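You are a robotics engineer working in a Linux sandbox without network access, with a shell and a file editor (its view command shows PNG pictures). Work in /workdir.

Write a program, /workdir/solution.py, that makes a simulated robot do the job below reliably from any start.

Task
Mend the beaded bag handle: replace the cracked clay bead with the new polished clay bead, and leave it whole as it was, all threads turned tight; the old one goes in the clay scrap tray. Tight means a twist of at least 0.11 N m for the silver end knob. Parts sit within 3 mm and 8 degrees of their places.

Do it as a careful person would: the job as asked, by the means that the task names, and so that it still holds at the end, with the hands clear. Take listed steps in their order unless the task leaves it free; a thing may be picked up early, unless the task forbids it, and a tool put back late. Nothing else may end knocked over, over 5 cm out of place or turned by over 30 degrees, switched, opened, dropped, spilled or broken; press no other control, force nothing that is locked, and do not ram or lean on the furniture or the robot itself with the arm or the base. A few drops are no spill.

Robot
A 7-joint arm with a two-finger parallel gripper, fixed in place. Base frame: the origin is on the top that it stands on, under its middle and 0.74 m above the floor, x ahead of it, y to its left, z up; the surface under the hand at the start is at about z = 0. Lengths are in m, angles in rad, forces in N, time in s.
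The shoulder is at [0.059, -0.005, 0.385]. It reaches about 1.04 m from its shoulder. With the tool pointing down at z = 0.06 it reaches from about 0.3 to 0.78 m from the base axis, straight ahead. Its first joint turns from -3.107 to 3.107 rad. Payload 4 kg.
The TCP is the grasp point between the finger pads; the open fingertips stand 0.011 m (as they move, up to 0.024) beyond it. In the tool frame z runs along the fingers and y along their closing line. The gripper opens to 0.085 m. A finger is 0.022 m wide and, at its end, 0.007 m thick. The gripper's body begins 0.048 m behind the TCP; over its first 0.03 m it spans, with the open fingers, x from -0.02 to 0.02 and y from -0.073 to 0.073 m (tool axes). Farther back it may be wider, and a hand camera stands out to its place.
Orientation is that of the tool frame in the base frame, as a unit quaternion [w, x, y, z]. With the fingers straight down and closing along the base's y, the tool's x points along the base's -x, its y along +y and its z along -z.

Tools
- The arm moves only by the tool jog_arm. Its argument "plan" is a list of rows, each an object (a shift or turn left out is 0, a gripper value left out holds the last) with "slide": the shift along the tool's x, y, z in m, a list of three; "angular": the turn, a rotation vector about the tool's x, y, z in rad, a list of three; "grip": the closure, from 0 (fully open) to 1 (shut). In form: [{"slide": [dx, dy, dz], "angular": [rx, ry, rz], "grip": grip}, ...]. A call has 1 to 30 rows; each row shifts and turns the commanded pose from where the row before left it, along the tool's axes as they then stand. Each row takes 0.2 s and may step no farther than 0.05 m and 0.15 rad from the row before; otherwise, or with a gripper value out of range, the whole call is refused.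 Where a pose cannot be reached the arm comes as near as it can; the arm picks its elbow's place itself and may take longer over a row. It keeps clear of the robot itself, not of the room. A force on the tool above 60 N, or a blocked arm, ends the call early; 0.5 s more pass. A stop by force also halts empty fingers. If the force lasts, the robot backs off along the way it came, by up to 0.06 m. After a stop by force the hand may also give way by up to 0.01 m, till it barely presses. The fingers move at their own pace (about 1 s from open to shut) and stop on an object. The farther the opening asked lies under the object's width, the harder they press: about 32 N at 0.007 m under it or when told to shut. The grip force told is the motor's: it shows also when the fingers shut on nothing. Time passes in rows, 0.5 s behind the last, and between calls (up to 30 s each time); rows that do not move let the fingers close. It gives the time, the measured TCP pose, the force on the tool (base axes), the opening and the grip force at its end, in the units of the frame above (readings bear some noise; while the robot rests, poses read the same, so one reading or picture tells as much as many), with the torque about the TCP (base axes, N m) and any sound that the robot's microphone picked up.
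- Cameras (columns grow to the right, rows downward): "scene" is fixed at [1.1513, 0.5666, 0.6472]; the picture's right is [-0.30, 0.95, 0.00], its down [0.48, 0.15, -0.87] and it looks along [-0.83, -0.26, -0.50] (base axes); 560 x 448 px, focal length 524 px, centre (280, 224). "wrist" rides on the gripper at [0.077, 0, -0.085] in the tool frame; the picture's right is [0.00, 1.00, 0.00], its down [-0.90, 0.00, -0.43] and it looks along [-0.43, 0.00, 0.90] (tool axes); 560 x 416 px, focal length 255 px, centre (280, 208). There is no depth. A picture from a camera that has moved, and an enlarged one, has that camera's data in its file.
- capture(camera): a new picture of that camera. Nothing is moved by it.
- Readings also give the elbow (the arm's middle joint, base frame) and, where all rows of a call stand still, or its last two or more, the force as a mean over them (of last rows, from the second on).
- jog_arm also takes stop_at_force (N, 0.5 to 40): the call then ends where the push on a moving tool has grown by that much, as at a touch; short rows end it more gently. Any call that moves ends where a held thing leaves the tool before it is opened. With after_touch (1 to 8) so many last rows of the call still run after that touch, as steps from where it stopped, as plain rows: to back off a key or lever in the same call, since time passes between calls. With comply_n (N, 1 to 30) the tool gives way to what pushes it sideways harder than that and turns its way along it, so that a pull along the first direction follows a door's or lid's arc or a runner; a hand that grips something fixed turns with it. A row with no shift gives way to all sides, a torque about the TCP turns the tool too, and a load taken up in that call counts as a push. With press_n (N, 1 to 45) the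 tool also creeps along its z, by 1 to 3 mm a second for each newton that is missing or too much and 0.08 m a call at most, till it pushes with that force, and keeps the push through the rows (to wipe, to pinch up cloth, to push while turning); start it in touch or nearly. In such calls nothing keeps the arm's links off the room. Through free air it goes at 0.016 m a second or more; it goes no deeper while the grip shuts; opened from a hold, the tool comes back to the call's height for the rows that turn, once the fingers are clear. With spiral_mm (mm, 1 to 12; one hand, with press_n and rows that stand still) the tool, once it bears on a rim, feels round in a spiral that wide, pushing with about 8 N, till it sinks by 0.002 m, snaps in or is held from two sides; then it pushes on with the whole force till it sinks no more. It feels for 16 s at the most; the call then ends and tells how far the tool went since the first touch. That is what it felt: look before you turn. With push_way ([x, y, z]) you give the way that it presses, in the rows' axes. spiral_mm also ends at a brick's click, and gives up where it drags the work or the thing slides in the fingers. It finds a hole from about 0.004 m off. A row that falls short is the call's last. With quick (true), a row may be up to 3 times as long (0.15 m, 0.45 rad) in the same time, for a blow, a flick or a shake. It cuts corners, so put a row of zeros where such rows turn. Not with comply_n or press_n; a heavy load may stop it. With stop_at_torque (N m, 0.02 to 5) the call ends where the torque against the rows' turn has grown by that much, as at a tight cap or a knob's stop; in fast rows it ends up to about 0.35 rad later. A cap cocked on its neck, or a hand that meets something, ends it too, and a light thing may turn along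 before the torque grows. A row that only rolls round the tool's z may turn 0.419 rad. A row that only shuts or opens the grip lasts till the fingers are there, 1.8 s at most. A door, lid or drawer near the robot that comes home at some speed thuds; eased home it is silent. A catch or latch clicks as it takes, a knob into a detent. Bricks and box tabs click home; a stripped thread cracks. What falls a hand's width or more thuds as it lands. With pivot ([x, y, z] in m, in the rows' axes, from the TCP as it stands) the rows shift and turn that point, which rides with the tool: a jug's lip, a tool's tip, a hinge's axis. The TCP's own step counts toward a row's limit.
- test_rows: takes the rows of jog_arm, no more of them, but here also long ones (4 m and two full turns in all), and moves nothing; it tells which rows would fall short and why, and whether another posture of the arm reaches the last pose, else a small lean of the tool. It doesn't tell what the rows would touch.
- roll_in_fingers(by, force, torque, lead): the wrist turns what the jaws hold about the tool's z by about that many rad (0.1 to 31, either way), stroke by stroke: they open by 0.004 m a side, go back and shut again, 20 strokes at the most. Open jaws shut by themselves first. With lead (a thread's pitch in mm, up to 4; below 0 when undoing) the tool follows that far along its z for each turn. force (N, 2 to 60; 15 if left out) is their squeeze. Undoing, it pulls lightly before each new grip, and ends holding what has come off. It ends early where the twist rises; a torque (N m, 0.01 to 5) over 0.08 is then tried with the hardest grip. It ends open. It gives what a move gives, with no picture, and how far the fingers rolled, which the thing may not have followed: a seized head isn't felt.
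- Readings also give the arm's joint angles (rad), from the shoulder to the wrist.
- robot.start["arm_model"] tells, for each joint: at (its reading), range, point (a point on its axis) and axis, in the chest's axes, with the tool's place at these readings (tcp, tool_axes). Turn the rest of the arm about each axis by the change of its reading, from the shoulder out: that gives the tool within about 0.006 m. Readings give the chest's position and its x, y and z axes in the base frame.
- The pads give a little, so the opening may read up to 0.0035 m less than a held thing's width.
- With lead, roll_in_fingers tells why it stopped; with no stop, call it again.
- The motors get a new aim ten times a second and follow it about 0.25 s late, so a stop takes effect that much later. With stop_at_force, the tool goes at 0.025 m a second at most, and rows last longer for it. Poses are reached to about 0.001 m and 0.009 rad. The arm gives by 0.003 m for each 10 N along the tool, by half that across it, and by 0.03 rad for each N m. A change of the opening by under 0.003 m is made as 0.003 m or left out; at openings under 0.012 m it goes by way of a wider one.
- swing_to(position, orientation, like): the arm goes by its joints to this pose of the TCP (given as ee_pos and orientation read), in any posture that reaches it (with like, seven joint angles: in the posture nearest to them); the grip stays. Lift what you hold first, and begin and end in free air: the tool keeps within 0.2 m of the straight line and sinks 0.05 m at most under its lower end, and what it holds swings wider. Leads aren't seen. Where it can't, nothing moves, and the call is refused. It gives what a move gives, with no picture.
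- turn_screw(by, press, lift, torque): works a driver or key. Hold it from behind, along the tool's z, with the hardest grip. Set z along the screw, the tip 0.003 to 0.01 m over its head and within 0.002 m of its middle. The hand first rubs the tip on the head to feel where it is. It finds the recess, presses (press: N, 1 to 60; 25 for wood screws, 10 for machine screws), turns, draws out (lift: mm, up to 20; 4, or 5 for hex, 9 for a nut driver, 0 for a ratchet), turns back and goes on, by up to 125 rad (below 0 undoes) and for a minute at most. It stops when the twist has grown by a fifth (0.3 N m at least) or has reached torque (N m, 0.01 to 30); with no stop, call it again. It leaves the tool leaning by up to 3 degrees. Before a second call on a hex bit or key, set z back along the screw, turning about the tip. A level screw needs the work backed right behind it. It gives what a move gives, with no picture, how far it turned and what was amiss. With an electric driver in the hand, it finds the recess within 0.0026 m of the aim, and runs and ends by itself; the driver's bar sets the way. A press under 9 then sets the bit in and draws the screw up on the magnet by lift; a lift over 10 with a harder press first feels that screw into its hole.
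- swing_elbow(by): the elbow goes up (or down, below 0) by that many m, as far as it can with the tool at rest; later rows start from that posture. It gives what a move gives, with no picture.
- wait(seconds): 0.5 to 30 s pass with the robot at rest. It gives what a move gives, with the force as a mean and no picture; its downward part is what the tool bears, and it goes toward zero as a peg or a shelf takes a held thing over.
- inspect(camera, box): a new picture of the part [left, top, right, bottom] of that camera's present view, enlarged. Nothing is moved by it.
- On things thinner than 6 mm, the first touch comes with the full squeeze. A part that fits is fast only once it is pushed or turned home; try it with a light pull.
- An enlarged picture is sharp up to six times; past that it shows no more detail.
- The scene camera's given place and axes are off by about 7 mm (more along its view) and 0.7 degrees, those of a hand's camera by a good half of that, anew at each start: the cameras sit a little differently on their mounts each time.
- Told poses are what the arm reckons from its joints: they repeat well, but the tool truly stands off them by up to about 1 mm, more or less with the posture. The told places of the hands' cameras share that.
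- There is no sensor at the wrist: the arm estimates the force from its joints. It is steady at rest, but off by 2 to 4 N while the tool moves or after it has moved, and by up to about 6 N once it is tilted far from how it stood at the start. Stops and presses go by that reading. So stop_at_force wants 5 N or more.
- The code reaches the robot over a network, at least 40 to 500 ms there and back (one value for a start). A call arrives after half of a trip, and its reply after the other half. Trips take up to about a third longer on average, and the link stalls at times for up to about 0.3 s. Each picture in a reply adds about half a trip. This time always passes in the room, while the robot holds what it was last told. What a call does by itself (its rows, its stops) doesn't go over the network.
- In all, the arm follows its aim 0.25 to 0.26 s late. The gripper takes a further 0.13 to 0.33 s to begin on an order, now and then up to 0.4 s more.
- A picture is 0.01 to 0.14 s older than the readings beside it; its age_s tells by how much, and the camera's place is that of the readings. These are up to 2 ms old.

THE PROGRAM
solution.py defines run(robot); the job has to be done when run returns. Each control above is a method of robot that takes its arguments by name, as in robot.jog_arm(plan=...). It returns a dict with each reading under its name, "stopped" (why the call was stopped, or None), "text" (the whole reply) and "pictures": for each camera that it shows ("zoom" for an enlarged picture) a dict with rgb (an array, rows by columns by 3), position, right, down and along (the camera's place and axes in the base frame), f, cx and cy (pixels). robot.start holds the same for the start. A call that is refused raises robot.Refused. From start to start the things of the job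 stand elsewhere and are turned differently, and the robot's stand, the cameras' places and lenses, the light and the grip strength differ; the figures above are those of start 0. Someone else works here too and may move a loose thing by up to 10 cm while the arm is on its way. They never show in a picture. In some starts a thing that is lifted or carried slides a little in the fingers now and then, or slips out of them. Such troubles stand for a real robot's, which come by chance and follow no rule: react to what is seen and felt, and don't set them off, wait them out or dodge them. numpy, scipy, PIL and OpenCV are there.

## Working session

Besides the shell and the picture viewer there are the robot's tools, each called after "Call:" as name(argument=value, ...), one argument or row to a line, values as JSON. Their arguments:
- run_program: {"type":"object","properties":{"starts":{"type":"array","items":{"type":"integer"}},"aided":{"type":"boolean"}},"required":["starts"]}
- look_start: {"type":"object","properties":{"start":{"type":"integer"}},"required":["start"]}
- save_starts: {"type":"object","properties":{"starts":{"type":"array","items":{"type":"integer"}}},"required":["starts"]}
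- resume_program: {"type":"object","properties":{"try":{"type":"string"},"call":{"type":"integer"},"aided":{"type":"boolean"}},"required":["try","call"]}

Start 0 reads:
t: 0.0
ee_pos: [0.391, 0.1772, 0.4535]
orientation: [0.0, 0.0, 1.0, 0.0]
force: [0.0, 0.0, 0.0]
moment: [0.0, 0.0, 0.0]
grip_width: 0.0851
grasp_force: 0.0
joint angles: [-0.098, 0.216, -0.737, 1.522, 0.145, 1.461, 2.499]
elbow: [0.1452, -0.015, 0.797]
chest position: [-0.0, -0.0001, 0.3851]
chest axes: [[1.0, -0.0002, 0.0], [0.0002, 1.0, 0.0], [0.0, 0.0, 1.0]]
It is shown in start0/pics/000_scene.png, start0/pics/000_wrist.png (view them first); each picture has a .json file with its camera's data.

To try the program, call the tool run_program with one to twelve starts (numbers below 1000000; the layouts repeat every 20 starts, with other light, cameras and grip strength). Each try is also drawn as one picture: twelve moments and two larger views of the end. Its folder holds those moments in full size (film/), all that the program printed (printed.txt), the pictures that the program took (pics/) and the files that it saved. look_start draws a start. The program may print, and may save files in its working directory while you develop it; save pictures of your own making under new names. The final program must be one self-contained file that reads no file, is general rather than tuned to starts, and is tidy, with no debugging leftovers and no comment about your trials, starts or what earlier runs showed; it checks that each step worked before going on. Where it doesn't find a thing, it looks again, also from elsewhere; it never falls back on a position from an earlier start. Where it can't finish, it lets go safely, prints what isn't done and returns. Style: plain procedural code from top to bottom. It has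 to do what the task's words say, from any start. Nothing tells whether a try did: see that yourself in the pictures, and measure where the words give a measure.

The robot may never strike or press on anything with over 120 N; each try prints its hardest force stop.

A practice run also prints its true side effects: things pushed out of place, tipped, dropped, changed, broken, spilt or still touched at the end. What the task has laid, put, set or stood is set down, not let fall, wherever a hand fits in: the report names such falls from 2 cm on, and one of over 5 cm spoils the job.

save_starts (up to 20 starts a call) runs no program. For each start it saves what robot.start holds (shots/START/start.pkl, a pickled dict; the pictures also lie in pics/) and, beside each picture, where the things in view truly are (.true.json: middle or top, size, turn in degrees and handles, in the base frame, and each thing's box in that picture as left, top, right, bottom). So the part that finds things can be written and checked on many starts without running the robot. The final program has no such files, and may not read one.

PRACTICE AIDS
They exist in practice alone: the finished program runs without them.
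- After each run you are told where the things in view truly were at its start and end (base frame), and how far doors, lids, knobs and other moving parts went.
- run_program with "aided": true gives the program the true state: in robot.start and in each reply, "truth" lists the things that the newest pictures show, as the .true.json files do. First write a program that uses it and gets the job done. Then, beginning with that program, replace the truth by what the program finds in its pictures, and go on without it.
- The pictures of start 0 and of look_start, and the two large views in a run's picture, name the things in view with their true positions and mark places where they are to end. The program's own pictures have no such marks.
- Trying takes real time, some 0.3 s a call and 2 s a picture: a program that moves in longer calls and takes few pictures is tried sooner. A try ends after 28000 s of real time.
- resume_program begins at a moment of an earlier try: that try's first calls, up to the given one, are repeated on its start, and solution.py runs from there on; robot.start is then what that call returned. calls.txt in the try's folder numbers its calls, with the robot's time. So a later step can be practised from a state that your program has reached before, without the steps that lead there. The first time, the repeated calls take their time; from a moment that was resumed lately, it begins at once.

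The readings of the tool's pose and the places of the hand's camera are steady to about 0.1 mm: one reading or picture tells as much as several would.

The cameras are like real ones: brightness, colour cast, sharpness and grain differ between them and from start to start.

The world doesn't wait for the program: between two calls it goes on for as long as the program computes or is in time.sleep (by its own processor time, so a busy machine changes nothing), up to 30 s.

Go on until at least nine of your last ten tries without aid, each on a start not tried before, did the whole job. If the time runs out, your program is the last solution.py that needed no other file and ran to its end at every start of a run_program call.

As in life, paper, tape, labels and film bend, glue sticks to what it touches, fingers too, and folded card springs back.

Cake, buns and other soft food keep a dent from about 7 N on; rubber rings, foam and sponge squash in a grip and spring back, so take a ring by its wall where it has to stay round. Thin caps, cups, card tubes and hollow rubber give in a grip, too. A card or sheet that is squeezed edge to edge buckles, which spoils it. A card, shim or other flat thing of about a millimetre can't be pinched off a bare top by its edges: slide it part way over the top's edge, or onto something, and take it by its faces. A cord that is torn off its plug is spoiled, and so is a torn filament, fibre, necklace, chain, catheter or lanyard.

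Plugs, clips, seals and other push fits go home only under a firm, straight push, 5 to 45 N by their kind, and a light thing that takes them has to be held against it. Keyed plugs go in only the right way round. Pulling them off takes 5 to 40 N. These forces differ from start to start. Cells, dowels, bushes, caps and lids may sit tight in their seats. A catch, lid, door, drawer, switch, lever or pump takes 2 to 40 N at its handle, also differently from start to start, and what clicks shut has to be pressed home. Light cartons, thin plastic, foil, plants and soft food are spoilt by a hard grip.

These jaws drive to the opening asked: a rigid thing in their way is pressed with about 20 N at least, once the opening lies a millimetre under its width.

```bash
cd /workdir; ls -laR . | head -50; cat start0/pics/*.json
```

```text
.:
total 16
drwxr-xr-x  4 agent agent 4096 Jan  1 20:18 .
drwxr-xr-x 22 root  root  4096 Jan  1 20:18 ..
drwxr-xr-x  2 agent agent 4096 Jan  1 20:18 pics
drwxr-xr-x  3 agent agent 4096 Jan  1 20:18 start0

./pics:
total 8
drwxr-xr-x 2 agent agent 4096 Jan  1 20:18 .
drwxr-xr-x 4 agent agent 4096 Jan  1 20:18 ..

./start0:
total 12
drwxr-xr-x 3 agent agent 4096 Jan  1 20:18 .
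drwxr-xr-x 4 agent agent 4096 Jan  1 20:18 ..
drwxr-xr-x 2 agent agent 4096 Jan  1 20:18 pics

./start0/pics:
total 784
drwxr-xr-x 2 agent agent   4096 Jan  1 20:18 .
drwxr-xr-x 3 agent agent   4096 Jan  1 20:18 ..
-rw-r--r-- 1 agent agent    198 Jan  1  1970 000_scene.json
-rw-r--r-- 1 agent agent 462198 Jan  1  1970 000_scene.png
-rw-r--r-- 1 agent agent    192 Jan  1  1970 000_wrist.json
-rw-r--r-- 1 agent agent 320336 Jan  1  1970 000_wrist.png
{"position": [1.1513, 0.5666, 0.6472], "right": [-0.3004, 0.9538, 0.0], "down": [0.4758, 0.1498, -0.8667], "along": [-0.8267, -0.2603, -0.4988], "f": 523.9, "cx": 280.0, "cy": 224.0, "age_s": 0.043}{"position": [0.3138, 0.1776, 0.5382], "right": [0.0008, 1.0, -0.0019], "down": [0.9029, 0.0, 0.4297], "along": [0.4297, -0.002, -0.9029], "f": 255.1, "cx": 280.0, "cy": 208.0, "age_s": 0.026}
```

View /workdir/start0/pics/000_scene.png

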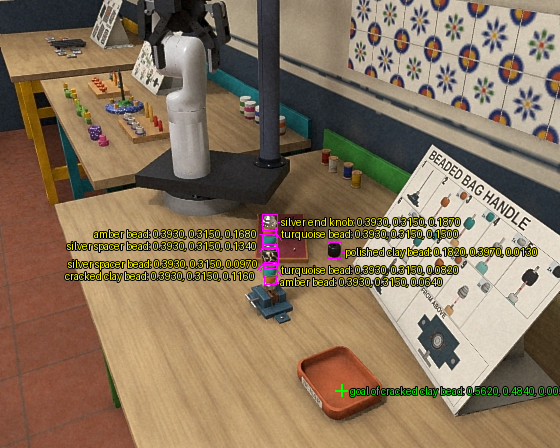

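View /workdir/start0/pics/000_wrist.png

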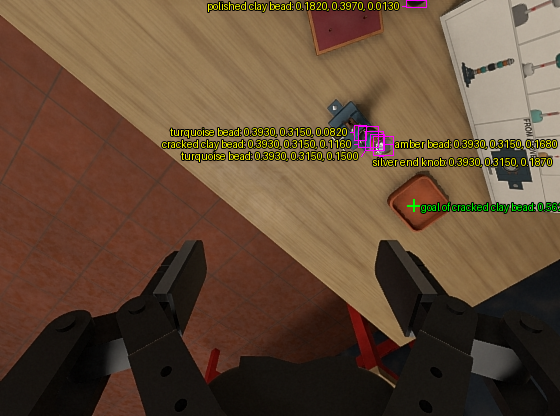

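Call:
save_starts(
  starts=[0,1,2,3,4,5,6,7,8,9,10,11,12,13,14,15,16,17,18,19],
)

```text
shots/0: start.pkl, pics/000_scene.true.json, pics/000_wrist.true.json
shots/1: start.pkl, pics/000_scene.true.json, pics/000_wrist.true.json
shots/2: start.pkl, pics/000_scene.true.json, pics/000_wrist.true.json
shots/3: start.pkl, pics/000_scene.true.json, pics/000_wrist.true.json
shots/4: start.pkl, pics/000_scene.true.json, pics/000_wrist.true.json
shots/5: start.pkl, pics/000_scene.true.json, pics/000_wrist.true.json
shots/6: start.pkl, pics/000_scene.true.json, pics/000_wrist.true.json
shots/7: start.pkl, pics/000_scene.true.json, pics/000_wrist.true.json
shots/8: start.pkl, pics/000_scene.true.json, pics/000_wrist.true.json
shots/9: start.pkl, pics/000_scene.true.json, pics/000_wrist.true.json
shots/10: start.pkl, pics/000_scene.true.json, pics/000_wrist.true.json
shots/11: start.pkl, pics/000_scene.true.json, pics/000_wrist.true.json
shots/12: start.pkl, pics/000_scene.true.json, pics/000_wrist.true.json
shots/13: start.pkl, pics/000_scene.true.json, pics/000_wrist.true.json
shots/14: start.pkl, pics/000_scene.true.json, pics/000_wrist.true.json
shots/15: start.pkl, pics/000_scene.true.json, pics/000_wrist.true.json
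shots/16: start.pkl, pics/000_scene.true.json, pics/000_wrist.true.json
shots/17: start.pkl, pics/000_scene.true.json, pics/000_wrist.true.json
shots/18: start.pkl, pics/000_scene.true.json, pics/000_wrist.true.json
shots/19: start.pkl, pics/000_scene.true.json, pics/000_wrist.true.json
```

Call:
look_start(
  start=1,
)

```text
t: 0.0
ee_pos: [0.4581, 0.0341, 0.4142]
orientation: [-0.002, 0.0, 1.0, 0.003]
force: [0.0, 0.1, 0.0]
moment: [-0.03, 0.02, 0.0]
grip_width: 0.0852
grasp_force: 0.1
joint angles: [-0.672, 0.412, -1.096, 1.55, 0.363, 1.407, 2.691]
elbow: [0.182, -0.109, 0.773]
chest position: [0.0001, -0.0, 0.3847]
chest axes: [[1.0, 0.0, 0.0], [0.0, 1.0, 0.0], [0.0, 0.0, 1.0]]
pictures: runs/002_start1/pics/000_scene.png, runs/002_start1/pics/000_wrist.png
```

```bash
cd /workdir; ls -R shots/0 runs; cat shots/0/pics/000_scene.true.json; echo; cat shots/0/pics/000_wrist.true.json; python3 -c "
import pickle
d=pickle.load(open('shots/0/start.pkl','rb'))
for k,v in d.items():
    if k!='pictures': print(k,v)
print({k:list(v.keys()) for k,v in d['pictures'].items()})
"; nproc; free -g; python3 -c "import cv2,scipy,numpy;print(cv2.__version__,scipy.__version__,numpy.__version__)"; pip list 2>/dev/null
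```

```text
runs:
002_start1

runs/002_start1:
pics

runs/002_start1/pics:
000_scene.json
000_scene.png
000_wrist.json
000_wrist.png

shots/0:
pics
start.pkl

shots/0/pics:
000_scene.json
000_scene.png
000_scene.true.json
000_wrist.json
000_wrist.png
000_wrist.true.json
{"time_s": 0.0, "things": [{"name": "amber bead", "centre": [0.393, 0.315, 0.064], "size": [0.024, 0.023, 0.016], "yaw": 45.0, "tilt": 0, "foot_top_z": [0.056, 0.072], "box": [264, 275, 276, 284]}, {"name": "turquoise bead", "centre": [0.393, 0.315, 0.082], "size": [0.027, 0.025, 0.02], "yaw": 45.0, "tilt": 0, "foot_top_z": [0.072, 0.092], "box": [263, 265, 277, 277]}, {"name": "silver spacer bead", "centre": [0.393, 0.315, 0.097], "size": [0.023, 0.022, 0.011], "yaw": 45.0, "tilt": 0, "foot_top_z": [0.092, 0.103], "box": [264, 262, 276, 268]}, {"name": "polished clay bead", "centre": [0.182, 0.397, 0.013], "size": [0.032, 0.03, 0.026], "yaw": -14.0, "tilt": 180, "foot_top_z": [0.0, 0.026], "box": [327, 242, 341, 258]}, {"name": "silver spacer bead", "centre": [0.393, 0.315, 0.134], "size": [0.023, 0.022, 0.011], "yaw": 45.0, "tilt": 0, "foot_top_z": [0.129, 0.14], "box": [263, 244, 276, 251]}, {"name": "turquoise bead", "centre": [0.393, 0.315, 0.15], "size": [0.027, 0.025, 0.02], "yaw": 45.0, "tilt": 0, "foot_top_z": [0.14, 0.16], "box": [262, 234, 277, 247]}, {"name": "amber bead", "centre": [0.393, 0.315, 0.168], "size": [0.024, 0.023, 0.016], "yaw": 45.0, "tilt": 0, "foot_top_z": [0.16, 0.176], "box": [263, 227, 276, 237]}, {"name": "silver end knob", "centre": [0.393, 0.315, 0.187], "size": [0.025, 0.024, 0.023], "yaw": 45.0, "tilt": 0, "foot_top_z": [0.176, 0.199], "box": [262, 214, 277, 230]}, {"name": "cracked clay bead", "centre": [0.393, 0.315, 0.116], "size": [0.032, 0.03, 0.026], "yaw": 45.0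, "tilt": 0, "foot_top_z": [0.103, 0.129], "box": [261, 248, 278, 264]}, {"name": "handle scrap", "top": [0.562, 0.484, 0.005], "size": [0.11, 0.09], "yaw": 45.0}]}
{"time_s": 0.0, "things": [{"name": "amber bead", "centre": [0.393, 0.315, 0.064], "size": [0.024, 0.023, 0.016], "yaw": 45.0, "tilt": 0, "foot_top_z": [0.056, 0.072]}, {"name": "turquoise bead", "centre": [0.393, 0.315, 0.082], "size": [0.027, 0.025, 0.02], "yaw": 45.0, "tilt": 0, "foot_top_z": [0.072, 0.092], "box": [354, 125, 366, 140]}, {"name": "silver spacer bead", "centre": [0.393, 0.315, 0.097], "size": [0.023, 0.022, 0.011], "yaw": 45.0, "tilt": 0, "foot_top_z": [0.092, 0.103]}, {"name": "polished clay bead", "centre": [0.182, 0.397, 0.013], "size": [0.032, 0.03, 0.026], "yaw": -14.0, "tilt": 180, "foot_top_z": [0.0, 0.026], "box": [406, 0, 426, 7]}, {"name": "silver spacer bead", "centre": [0.393, 0.315, 0.134], "size": [0.023, 0.022, 0.011], "yaw": 45.0, "tilt": 0, "foot_top_z": [0.129, 0.14]}, {"name": "turquoise bead", "centre": [0.393, 0.315, 0.15], "size": [0.027, 0.025, 0.02], "yaw": 45.0, "tilt": 0, "foot_top_z": [0.14, 0.16], "box": [365, 131, 383, 150]}, {"name": "amber bead", "centre": [0.393, 0.315, 0.168], "size": [0.024, 0.023, 0.016], "yaw": 45.0, "tilt": 0, "foot_top_z": [0.16, 0.176], "box": [370, 134, 384, 150]}, {"name": "silver end knob", "centre": [0.393, 0.315, 0.187], "size": [0.025, 0.024, 0.023], "yaw": 45.0, "tilt": 0, "foot_top_z": [0.176, 0.199], "box": [373, 136, 393, 155]}, {"name": "cracked clay bead", "centre": [0.393, 0.315, 0.116], "size": [0.032, 0.03, 0.026], "yaw": 45.0, "tilt": 0, "foot_top_z": [0.103, 0.129], "box": [358, 126, 378, 147]}, {"name": "handle scrap", "top": [0.562, 0.484, 0.005], "size": [0.11, 0.09], "yaw": 45.0}]}stopped None
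text t: 0.0
ee_pos: [0.391, 0.1772, 0.4535]
orientation: [0.0, 0.0, 1.0, 0.0]
force: [0.0, 0.0, 0.0]
moment: [0.0, 0.0, 0.0]
grip_width: 0.0851
grasp_force: 0.0
joint angles: [-0.098, 0.216, -0.737, 1.522, 0.145, 1.461, 2.499]
elbow: [0.1452, -0.015, 0.797]
chest position: [-0.0, -0.0001, 0.3851]
chest axes: [[1.0, -0.0002, 0.0], [0.0002, 1.0, 0.0], [0.0, 0.0, 1.0]]
t 0.0
ee_pos [0.391, 0.1772, 0.4535]
orientation [0.0, 0.0, 1.0, 0.0]
force [0.0, 0.0, 0.0]
moment [0.0, 0.0, 0.0]
grip_width 0.0851
grasp_force 0.0
joint angles [-0.098, 0.216, -0.737, 1.522, 0.145, 1.461, 2.499]
elbow [0.1452, -0.015, 0.797]
chest position [-0.0, -0.0001, 0.3851]
chest axes [[1.0, -0.0002, 0.0], [0.0002, 1.0, 0.0], [0.0, 0.0, 1.0]]
arm_model {'at': [-0.09756, 0.2159, -0.73583, 1.52123, 0.14521, 1.46084, 2.49861], 'range': [[-3.05433, 3.05433], [-2.19911, 2.19911], [-3.05433, 3.05433], [0.03491, 2.53073], [-3.05433, 3.05433], [-2.04204, 2.04204], [-3.05433, 3.05433]], 'point': [[0.06, 0.0, -0.1283], [0.0595, -0.0053, 0.0], [0.1037, -0.0161, 0.2055], [0.1449, -0.0154, 0.4119], [0.307, 0.1139, 0.3899], [0.3912, 0.1771, 0.3782], [0.391, 0.1772, 0.2108]], 'axis': [[0.0, 0.0, 1.0], [0.0975, 0.9952, 0.0], [-0.2132, 0.0209, -0.9768], [-0.5802, 0.8017, 0.1438], [-0.7957, -0.5956, 0.1102], [-0.5993, 0.8006, -0.0001], [0.0004, 0.0004, 1.0]], 'slides': [False, False, False, False, False, False, False], 'tcp': [0.391, 0.1771, 0.0687], 'tool_axes': [[-1.0, 0.0004, 0.0004], [0.0004, 1.0, -0.0004], [-0.0004, -0.0004, -1.0]]}
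{'scene': ['position', 'right', 'down', 'along', 'f', 'cx', 'cy', 'age_s', 'rgb'], 'wrist': ['position', 'right', 'down', 'along', 'f', 'cx', 'cy', 'age_s', 'rgb']}
2
               total        used        free      shared  buff/cache   available
Mem:               3           0           3           0           0           3
Swap:              0           0           0
4.12.0 1.16.1 2.3.5
```

View /workdir/runs/002_start1/pics/000_scene.png

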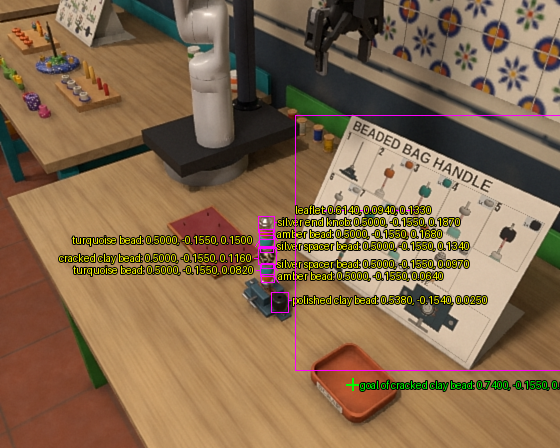

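```bash
cd /workdir; mkdir -p tmp; cat > tmp/mont.py <<'E'
import pickle,json,numpy as np
from PIL import Image,ImageDraw
for cam in ['scene','wrist']:
  for part in range(4):
    M=Image.new('RGB',(560*3,448*2))
    for j in range(5):
        s=part*5+j
        d=pickle.load(open(f'shots/{s}/start.pkl','rb'))
        im=Image.fromarray(d['pictures'][cam]['rgb']); ImageDraw.Draw(im).text((5,5),str(s),fill='yellow')
        M.paste(im,((j%3)*560,(j//3)*448))
    M.save(f'tmp/m_{cam}_{part}.png')
for s in range(20):
    d=pickle.load(open(f'shots/{s}/start.pkl','rb'))
    print(s,d['ee_pos'],d['pictures']['scene']['position'],d['pictures']['scene']['f'],d['pictures']['wrist']['f'])
    T={}
    for cam in ['scene','wrist']:
        for t in json.load(open(f'shots/{s}/pics/000_{cam}.true.json'))['things']:
            T[(t['name'],tuple(t.get('centre',t.get('top'))))]=t
    for k,t in sorted(T.items(),key=lambda x:(x[0][1][2])):
        print('    ',k,t['size'],t['yaw'],t.get('tilt'))
E
python3 tmp/mont.py
```

```text
0 [0.391, 0.1772, 0.4535] [1.1513 0.5666 0.6472] 523.9 255.1
     ('handle scrap', (0.562, 0.484, 0.005)) [0.11, 0.09] 45.0 None
     ('polished clay bead', (0.182, 0.397, 0.013)) [0.032, 0.03, 0.026] -14.0 180
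     ('amber bead', (0.393, 0.315, 0.064)) [0.024, 0.023, 0.016] 45.0 0
     ('turquoise bead', (0.393, 0.315, 0.082)) [0.027, 0.025, 0.02] 45.0 0
     ('silver spacer bead', (0.393, 0.315, 0.097)) [0.023, 0.022, 0.011] 45.0 0
     ('cracked clay bead', (0.393, 0.315, 0.116)) [0.032, 0.03, 0.026] 45.0 0
     ('silver spacer bead', (0.393, 0.315, 0.134)) [0.023, 0.022, 0.011] 45.0 0
     ('turquoise bead', (0.393, 0.315, 0.15)) [0.027, 0.025, 0.02] 45.0 0
     ('amber bead', (0.393, 0.315, 0.168)) [0.024, 0.023, 0.016] 45.0 0
     ('silver end knob', (0.393, 0.315, 0.187)) [0.025, 0.024, 0.023] 45.0 0
1 [0.4581, 0.0341, 0.4142] [ 1.0787 -0.5562  0.7443] 529.5 255.1
     ('handle scrap', (0.74, -0.155, 0.005)) [0.11, 0.09] 0.0 None
     ('polished clay bead', (0.538, -0.154, 0.025)) [0.032, 0.03, 0.026] 170.0 0
     ('amber bead', (0.5, -0.155, 0.064)) [0.024, 0.023, 0.016] 0.0 0
     ('turquoise bead', (0.5, -0.155, 0.082)) [0.027, 0.025, 0.02] 0.0 0
     ('silver spacer bead', (0.5, -0.155, 0.097)) [0.023, 0.022, 0.011] 0.0 0
     ('cracked clay bead', (0.5, -0.155, 0.116)) [0.032, 0.03, 0.026] 0.0 0
     ('leaflet', (0.614, 0.094, 0.133)) [0.42, 0.193, 0.265] 6.0 0
     ('silver spacer bead', (0.5, -0.155, 0.134)) [0.023, 0.022, 0.011] 0.0 0
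     ('turquoise bead', (0.5, -0.155, 0.15)) [0.027, 0.025, 0.02] 0.0 0
     ('amber bead', (0.5, -0.155, 0.168)) [0.024, 0.023, 0.016] 0.0 0
     ('silver end knob', (0.5, -0.155, 0.187)) [0.025, 0.024, 0.023] 0.0 0
2 [0.2643, 0.3758, 0.4545] [0.5777 1.3651 0.7605] 567.4 255.1
     ('handle scrap', (0.205, 0.79, 0.005)) [0.11, 0.09] 90.0 None
     ('polished clay bead', (0.321, 0.455, 0.013)) [0.032, 0.03, 0.026] -102.0 0
     ('amber bead', (0.205, 0.55, 0.064)) [0.024, 0.023, 0.016] 90.0 0
     ('turquoise bead', (0.205, 0.55, 0.082)) [0.027, 0.025, 0.02] 90.0 0
     ('silver spacer bead', (0.205, 0.55, 0.097)) [0.023, 0.022, 0.011] 90.0 0
     ('cracked clay bead', (0.205, 0.55, 0.116)) [0.032, 0.03, 0.026] 90.0 0
     ('silver spacer bead', (0.205, 0.55, 0.134)) [0.023, 0.022, 0.011] 90.0 0
     ('turquoise bead', (0.205, 0.55, 0.15)) [0.027, 0.025, 0.02] 90.0 0
     ('amber bead', (0.205, 0.55, 0.168)) [0.024, 0.023, 0.016] 90.0 0
     ('silver end knob', (0.205, 0.55, 0.187)) [0.025, 0.024, 0.023] 90.0 0
3 [-0.0602, 0.4561, 0.3894] [1.2174 0.6251 0.9888] 615.4 255.1
     ('handle scrap', (0.421, 0.696, 0.005)) [0.11, 0.09] 45.0 None
     ('bead board', (0.099, 0.382, 0.011)) [0.21, 0.12, 0.021] 45.0 0
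     ('polished clay bead', (0.349, 0.517, 0.013)) [0.032, 0.03, 0.026] 33.0 0
     ('amber bead', (0.251, 0.527, 0.064)) [0.024, 0.023, 0.016] 45.0 0
     ('turquoise bead', (0.251, 0.527, 0.082)) [0.027, 0.025, 0.02] 45.0 0
     ('cracked clay bead', (0.251, 0.527, 0.116)) [0.032, 0.03, 0.026] 45.0 0
     ('silver spacer bead', (0.251, 0.527, 0.134)) [0.023, 0.022, 0.011] 45.0 0
     ('turquoise bead', (0.251, 0.527, 0.15)) [0.027, 0.025, 0.02] 45.0 0
     ('amber bead', (0.251, 0.527, 0.168)) [0.024, 0.023, 0.016] 45.0 0
     ('silver end knob', (0.251, 0.527, 0.187)) [0.025, 0.024, 0.023] 45.0 0
4 [0.4137, -0.2, 0.418] [ 1.2528 -0.4568  1.1038] 615.4 255.1
     ('handle scrap', (0.74, 0.145, 0.005)) [0.11, 0.09] 0.0 None
     ('polished clay bead', (0.445, 0.196, 0.013)) [0.032, 0.03, 0.026] -117.0 0
     ('amber bead', (0.5, 0.145, 0.064)) [0.024, 0.023, 0.016] 0.0 0
     ('turquoise bead', (0.5, 0.145, 0.082)) [0.027, 0.025, 0.02] 0.0 0
     ('silver spacer bead', (0.5, 0.145, 0.097)) [0.023, 0.022, 0.011] 0.0 0
     ('cracked clay bead', (0.5, 0.145, 0.116)) [0.032, 0.03, 0.026] 0.0 0
     ('silver spacer bead', (0.5, 0.145, 0.134)) [0.023, 0.022, 0.011] 0.0 0
     ('turquoise bead', (0.5, 0.145, 0.15)) [0.027, 0.025, 0.02] 0.0 0
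     ('amber bead', (0.5, 0.145, 0.168)) [0.024, 0.023, 0.016] 0.0 0
     ('silver end knob', (0.5, 0.145, 0.187)) [0.025, 0.024, 0.023] 0.0 0
5 [0.1467, 0.4048, 0.4379] [0.5601 1.134  0.7601] 538.2 255.1
     ('handle scrap', (0.155, 0.79, 0.005)) [0.11, 0.09] 90.0 None
     ('polished clay bead', (0.279, 0.44, 0.013)) [0.032, 0.03, 0.026] 13.0 0
     ('amber bead', (0.155, 0.55, 0.064)) [0.024, 0.023, 0.016] 90.0 0
     ('turquoise bead', (0.155, 0.55, 0.082)) [0.027, 0.025, 0.02] 90.0 0
     ('silver spacer bead', (0.155, 0.55, 0.097)) [0.023, 0.022, 0.011] 90.0 0
     ('cracked clay bead', (0.155, 0.55, 0.116)) [0.032, 0.03, 0.026] 90.0 0
     ('silver spacer bead', (0.155, 0.55, 0.134)) [0.023, 0.022, 0.011] 90.0 0
     ('turquoise bead', (0.155, 0.55, 0.15)) [0.027, 0.025, 0.02] 90.0 0
     ('amber bead', (0.155, 0.55, 0.168)) [0.024, 0.023, 0.016] 90.0 0
     ('silver end knob', (0.155, 0.55, 0.187)) [0.025, 0.024, 0.023] 90.0 0
6 [0.4876, 0.2399, 0.4389] [0.4574 1.1213 0.9565] 583.4 255.1
     ('handle scrap', (0.205, 0.69, 0.005)) [0.11, 0.09] 90.0 None
     ('polished clay bead', (0.148, 0.51, 0.013)) [0.032, 0.03, 0.026] 117.0 0
     ('amber bead', (0.205, 0.45, 0.064)) [0.024, 0.023, 0.016] 90.0 0
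     ('turquoise bead', (0.205, 0.45, 0.082)) [0.027, 0.025, 0.02] 90.0 0
     ('cracked clay bead', (0.205, 0.45, 0.116)) [0.032, 0.03, 0.026] 90.0 0
     ('silver spacer bead', (0.205, 0.45, 0.134)) [0.023, 0.022, 0.011] 90.0 0
     ('turquoise bead', (0.205, 0.45, 0.15)) [0.027, 0.025, 0.02] 90.0 0
     ('amber bead', (0.205, 0.45, 0.168)) [0.024, 0.023, 0.016] 90.0 0
     ('silver end knob', (0.205, 0.45, 0.187)) [0.025, 0.024, 0.023] 90.0 0
7 [0.199, 0.3194, 0.482] [0.4221 1.2018 0.8529] 563.9 255.1
     ('handle scrap', (0.205, 0.79, 0.005)) [0.11, 0.09] 90.0 None
     ('polished clay bead', (0.192, 0.635, 0.013)) [0.032, 0.03, 0.026] 73.0 0
     ('amber bead', (0.205, 0.55, 0.064)) [0.024, 0.023, 0.016] 90.0 0
     ('turquoise bead', (0.205, 0.55, 0.082)) [0.027, 0.025, 0.02] 90.0 0
     ('cracked clay bead', (0.205, 0.55, 0.116)) [0.032, 0.03, 0.026] 90.0 0
     ('silver spacer bead', (0.205, 0.55, 0.134)) [0.023, 0.022, 0.011] 90.0 0
     ('turquoise bead', (0.205, 0.55, 0.15)) [0.027, 0.025, 0.02] 90.0 0
     ('amber bead', (0.205, 0.55, 0.168)) [0.024, 0.023, 0.016] 90.0 0
     ('silver end knob', (0.205, 0.55, 0.187)) [0.025, 0.024, 0.023] 90.0 0
8 [0.085, 0.4412, 0.412] [1.0943 0.9882 1.0292] 615.4 255.1
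     ('handle scrap', (0.491, 0.626, 0.005)) [0.11, 0.09] 45.0 None
     ('polished clay bead', (0.294, 0.292, 0.025)) [0.032, 0.03, 0.026] 166.0 0
     ('amber bead', (0.322, 0.456, 0.064)) [0.024, 0.023, 0.016] 45.0 0
     ('turquoise bead', (0.322, 0.456, 0.082)) [0.027, 0.025, 0.02] 45.0 0
     ('cracked clay bead', (0.322, 0.456, 0.116)) [0.032, 0.03, 0.026] 45.0 0
     ('silver spacer bead', (0.322, 0.456, 0.134)) [0.023, 0.022, 0.011] 45.0 0
     ('turquoise bead', (0.322, 0.456, 0.15)) [0.027, 0.025, 0.02] 45.0 0
     ('amber bead', (0.322, 0.456, 0.168)) [0.024, 0.023, 0.016] 45.0 0
     ('silver end knob', (0.322, 0.456, 0.187)) [0.025, 0.024, 0.023] 45.0 0
9 [0.4947, 0.2243, 0.4386] [1.2373 0.5946 1.0154] 615.4 255.1
     ('handle scrap', (0.492, 0.555, 0.005)) [0.11, 0.09] 45.0 None
     ('polished clay bead', (0.087, 0.318, 0.025)) [0.032, 0.03, 0.026] 44.0 0
     ('amber bead', (0.322, 0.385, 0.064)) [0.024, 0.023, 0.016] 45.0 0
     ('turquoise bead', (0.322, 0.385, 0.082)) [0.027, 0.025, 0.02] 45.0 0
     ('cracked clay bead', (0.322, 0.385, 0.116)) [0.032, 0.03, 0.026] 45.0 0
     ('silver spacer bead', (0.322, 0.385, 0.134)) [0.023, 0.022, 0.011] 45.0 0
     ('turquoise bead', (0.322, 0.385, 0.15)) [0.027, 0.025, 0.02] 45.0 0
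     ('amber bead', (0.322, 0.385, 0.168)) [0.024, 0.023, 0.016] 45.0 0
     ('silver end knob', (0.322, 0.385, 0.187)) [0.025, 0.024, 0.023] 45.0 0
10 [-0.1176, 0.3582, 0.4551] [0.4497 0.9419 0.9174] 505.0 255.1
     ('handle scrap', (0.205, 0.64, 0.005)) [0.11, 0.09] 90.0 None
     ('polished clay bead', (0.178, 0.299, 0.025)) [0.032, 0.03, 0.026] 75.0 0
     ('amber bead', (0.205, 0.4, 0.064)) [0.024, 0.023, 0.016] 90.0 0
     ('turquoise bead', (0.205, 0.4, 0.082)) [0.027, 0.025, 0.02] 90.0 0
     ('cracked clay bead', (0.205, 0.4, 0.116)) [0.032, 0.03, 0.026] 90.0 0
     ('silver spacer bead', (0.205, 0.4, 0.134)) [0.023, 0.022, 0.011] 90.0 0
     ('turquoise bead', (0.205, 0.4, 0.15)) [0.027, 0.025, 0.02] 90.0 0
     ('amber bead', (0.205, 0.4, 0.168)) [0.024, 0.023, 0.016] 90.0 0
     ('silver end knob', (0.205, 0.4, 0.187)) [0.025, 0.024, 0.023] 90.0 0
11 [0.3046, 0.3444, 0.4132] [1.1048 0.5184 0.8025] 497.9 255.1
     ('handle scrap', (0.668, 0.308, 0.005)) [0.11, 0.09] 45.0 None
     ('polished clay bead', (0.446, 0.069, 0.015)) [0.032, 0.03, 0.026] -40.0 90
     ('amber bead', (0.499, 0.138, 0.064)) [0.024, 0.023, 0.016] 45.0 0
     ('turquoise bead', (0.499, 0.138, 0.082)) [0.027, 0.025, 0.02] 45.0 0
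     ('cracked clay bead', (0.499, 0.138, 0.116)) [0.032, 0.03, 0.026] 45.0 0
     ('leaflet', (0.478, 0.487, 0.133)) [0.42, 0.193, 0.265] 50.0 0
     ('silver spacer bead', (0.499, 0.138, 0.134)) [0.023, 0.022, 0.011] 45.0 0
     ('turquoise bead', (0.499, 0.138, 0.15)) [0.027, 0.025, 0.02] 45.0 0
     ('amber bead', (0.499, 0.138, 0.168)) [0.024, 0.023, 0.016] 45.0 0
     ('silver end knob', (0.499, 0.138, 0.187)) [0.025, 0.024, 0.023] 45.0 0
12 [0.4598, -0.0088, 0.4195] [1.1518 0.4008 0.8671] 573.6 255.1
     ('handle scrap', (0.704, 0.343, 0.005)) [0.11, 0.09] 45.0 None
     ('bead board', (0.382, 0.028, 0.011)) [0.21, 0.12, 0.021] 45.0 0
     ('polished clay bead', (0.633, 0.198, 0.013)) [0.032, 0.03, 0.026] -130.0 180
     ('amber bead', (0.534, 0.173, 0.064)) [0.024, 0.023, 0.016] 45.0 0
     ('turquoise bead', (0.534, 0.173, 0.082)) [0.027, 0.025, 0.02] 45.0 0
     ('cracked clay bead', (0.534, 0.173, 0.116)) [0.032, 0.03, 0.026] 45.0 0
     ('silver spacer bead', (0.534, 0.173, 0.134)) [0.023, 0.022, 0.011] 45.0 0
     ('turquoise bead', (0.534, 0.173, 0.15)) [0.027, 0.025, 0.02] 45.0 0
     ('amber bead', (0.534, 0.173, 0.168)) [0.024, 0.023, 0.016] 45.0 0
     ('silver end knob', (0.534, 0.173, 0.187)) [0.025, 0.024, 0.023] 45.0 0
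13 [0.4241, -0.3391, 0.3991] [ 0.5714 -1.0244  0.7233] 517.9 255.1
     ('handle scrap', (0.272, -0.562, 0.005)) [0.11, 0.09] -45.0 None
     ('polished clay bead', (0.161, -0.378, 0.013)) [0.032, 0.03, 0.026] 154.0 0
     ('amber bead', (0.103, -0.392, 0.064)) [0.024, 0.023, 0.016] -45.0 0
     ('turquoise bead', (0.103, -0.392, 0.082)) [0.027, 0.025, 0.02] -45.0 0
     ('silver spacer bead', (0.103, -0.392, 0.097)) [0.023, 0.022, 0.011] -45.0 0
     ('cracked clay bead', (0.103, -0.392, 0.116)) [0.032, 0.03, 0.026] -45.0 0
     ('leaflet', (0.419, -0.245, 0.133)) [0.42, 0.193, 0.265] -27.0 0
     ('silver spacer bead', (0.103, -0.392, 0.134)) [0.023, 0.022, 0.011] -45.0 0
     ('turquoise bead', (0.103, -0.392, 0.15)) [0.027, 0.025, 0.02] -45.0 0
     ('amber bead', (0.103, -0.392, 0.168)) [0.024, 0.023, 0.016] -45.0 0
     ('silver end knob', (0.103, -0.392, 0.187)) [0.025, 0.024, 0.023] -45.0 0
14 [0.4028, -0.3312, 0.4497] [0.651  0.0919 0.6657] 615.4 255.1
     ('handle scrap', (0.205, -0.31, 0.005)) [0.11, 0.09] 90.0 None
     ('polished clay bead', (0.305, -0.599, 0.013)) [0.032, 0.03, 0.026] -139.0 0
     ('amber bead', (0.205, -0.55, 0.064)) [0.024, 0.023, 0.016] 90.0 0
     ('turquoise bead', (0.205, -0.55, 0.082)) [0.027, 0.025, 0.02] 90.0 0
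     ('silver spacer bead', (0.205, -0.55, 0.097)) [0.023, 0.022, 0.011] 90.0 0
     ('cracked clay bead', (0.205, -0.55, 0.116)) [0.032, 0.03, 0.026] 90.0 0
     ('silver spacer bead', (0.205, -0.55, 0.134)) [0.023, 0.022, 0.011] 90.0 0
     ('turquoise bead', (0.205, -0.55, 0.15)) [0.027, 0.025, 0.02] 90.0 0
     ('amber bead', (0.205, -0.55, 0.168)) [0.024, 0.023, 0.016] 90.0 0
     ('silver end knob', (0.205, -0.55, 0.187)) [0.025, 0.024, 0.023] 90.0 0
15 [0.4459, 0.2434, 0.4278] [0.5202 1.3189 0.8622] 551.3 255.1
     ('handle scrap', (0.255, 0.79, 0.005)) [0.11, 0.09] 90.0 None
     ('polished clay bead', (0.308, 0.482, 0.013)) [0.032, 0.03, 0.026] 27.0 0
     ('amber bead', (0.255, 0.55, 0.064)) [0.024, 0.023, 0.016] 90.0 0
     ('turquoise bead', (0.255, 0.55, 0.082)) [0.027, 0.025, 0.02] 90.0 0
     ('cracked clay bead', (0.255, 0.55, 0.116)) [0.032, 0.03, 0.026] 90.0 0
     ('silver spacer bead', (0.255, 0.55, 0.134)) [0.023, 0.022, 0.011] 90.0 0
     ('turquoise bead', (0.255, 0.55, 0.15)) [0.027, 0.025, 0.02] 90.0 0
     ('amber bead', (0.255, 0.55, 0.168)) [0.024, 0.023, 0.016] 90.0 0
     ('silver end knob', (0.255, 0.55, 0.187)) [0.025, 0.024, 0.023] 90.0 0
16 [0.217, 0.3931, 0.3888] [0.5288 1.2979 0.6912] 559.5 255.1
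     ('handle scrap', (0.105, 0.69, 0.005)) [0.11, 0.09] 90.0 None
     ('polished clay bead', (0.04, 0.306, 0.013)) [0.032, 0.03, 0.026] 74.0 0
     ('amber bead', (0.105, 0.45, 0.064)) [0.024, 0.023, 0.016] 90.0 0
     ('turquoise bead', (0.105, 0.45, 0.082)) [0.027, 0.025, 0.02] 90.0 0
     ('silver spacer bead', (0.105, 0.45, 0.097)) [0.023, 0.022, 0.011] 90.0 0
     ('cracked clay bead', (0.105, 0.45, 0.116)) [0.032, 0.03, 0.026] 90.0 0
     ('silver spacer bead', (0.105, 0.45, 0.134)) [0.023, 0.022, 0.011] 90.0 0
     ('turquoise bead', (0.105, 0.45, 0.15)) [0.027, 0.025, 0.02] 90.0 0
     ('amber bead', (0.105, 0.45, 0.168)) [0.024, 0.023, 0.016] 90.0 0
     ('silver end knob', (0.105, 0.45, 0.187)) [0.025, 0.024, 0.023] 90.0 0
17 [0.4526, 0.0802, 0.4788] [ 0.9893 -0.7052  0.6405] 502.8 255.1
     ('handle scrap', (0.74, -0.155, 0.005)) [0.11, 0.09] 0.0 None
     ('polished clay bead', (0.374, -0.116, 0.013)) [0.032, 0.03, 0.026] 83.0 0
     ('amber bead', (0.5, -0.155, 0.064)) [0.024, 0.023, 0.016] 0.0 0
     ('turquoise bead', (0.5, -0.155, 0.082)) [0.027, 0.025, 0.02] 0.0 0
     ('silver spacer bead', (0.5, -0.155, 0.097)) [0.023, 0.022, 0.011] 0.0 0
     ('cracked clay bead', (0.5, -0.155, 0.116)) [0.032, 0.03, 0.026] 0.0 0
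     ('silver spacer bead', (0.5, -0.155, 0.134)) [0.023, 0.022, 0.011] 0.0 0
     ('turquoise bead', (0.5, -0.155, 0.15)) [0.027, 0.025, 0.02] 0.0 0
     ('amber bead', (0.5, -0.155, 0.168)) [0.024, 0.023, 0.016] 0.0 0
     ('silver end knob', (0.5, -0.155, 0.187)) [0.025, 0.024, 0.023] 0.0 0
18 [0.2839, 0.3616, 0.4582] [0.5899 1.0834 0.8935] 600.5 255.1
     ('handle scrap', (0.307, 0.491, 0.005)) [0.11, 0.09] 86.0 None
     ('polished clay bead', (0.22, 0.332, 0.013)) [0.032, 0.03, 0.026] -175.0 180
     ('amber bead', (0.205, 0.5, 0.064)) [0.024, 0.023, 0.016] 90.0 0
     ('turquoise bead', (0.205, 0.5, 0.082)) [0.027, 0.025, 0.02] 90.0 0
     ('silver spacer bead', (0.205, 0.5, 0.097)) [0.023, 0.022, 0.011] 90.0 0
     ('cracked clay bead', (0.205, 0.5, 0.116)) [0.032, 0.03, 0.026] 90.0 0
     ('silver spacer bead', (0.205, 0.5, 0.134)) [0.023, 0.022, 0.011] 90.0 0
     ('turquoise bead', (0.205, 0.5, 0.15)) [0.027, 0.025, 0.02] 90.0 0
     ('amber bead', (0.205, 0.5, 0.168)) [0.024, 0.023, 0.016] 90.0 0
     ('silver end knob', (0.205, 0.5, 0.187)) [0.025, 0.024, 0.023] 90.0 0
19 [0.0434, -0.4581, 0.4084] [ 0.4953 -1.2206  0.8246] 501.3 255.1
     ('handle scrap', (0.379, -0.597, 0.005)) [0.11, 0.09] -45.0 None
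     ('polished clay bead', (0.136, -0.254, 0.025)) [0.032, 0.03, 0.026] 26.0 0
     ('amber bead', (0.209, -0.428, 0.064)) [0.024, 0.023, 0.016] -45.0 0
     ('turquoise bead', (0.209, -0.428, 0.082)) [0.027, 0.025, 0.02] -45.0 0
     ('cracked clay bead', (0.209, -0.428, 0.116)) [0.032, 0.03, 0.026] -45.0 0
     ('silver spacer bead', (0.209, -0.428, 0.134)) [0.023, 0.022, 0.011] -45.0 0
     ('turquoise bead', (0.209, -0.428, 0.15)) [0.027, 0.025, 0.02] -45.0 0
     ('amber bead', (0.209, -0.428, 0.168)) [0.024, 0.023, 0.016] -45.0 0
     ('silver end knob', (0.209, -0.428, 0.187)) [0.025, 0.024, 0.023] -45.0 0
```

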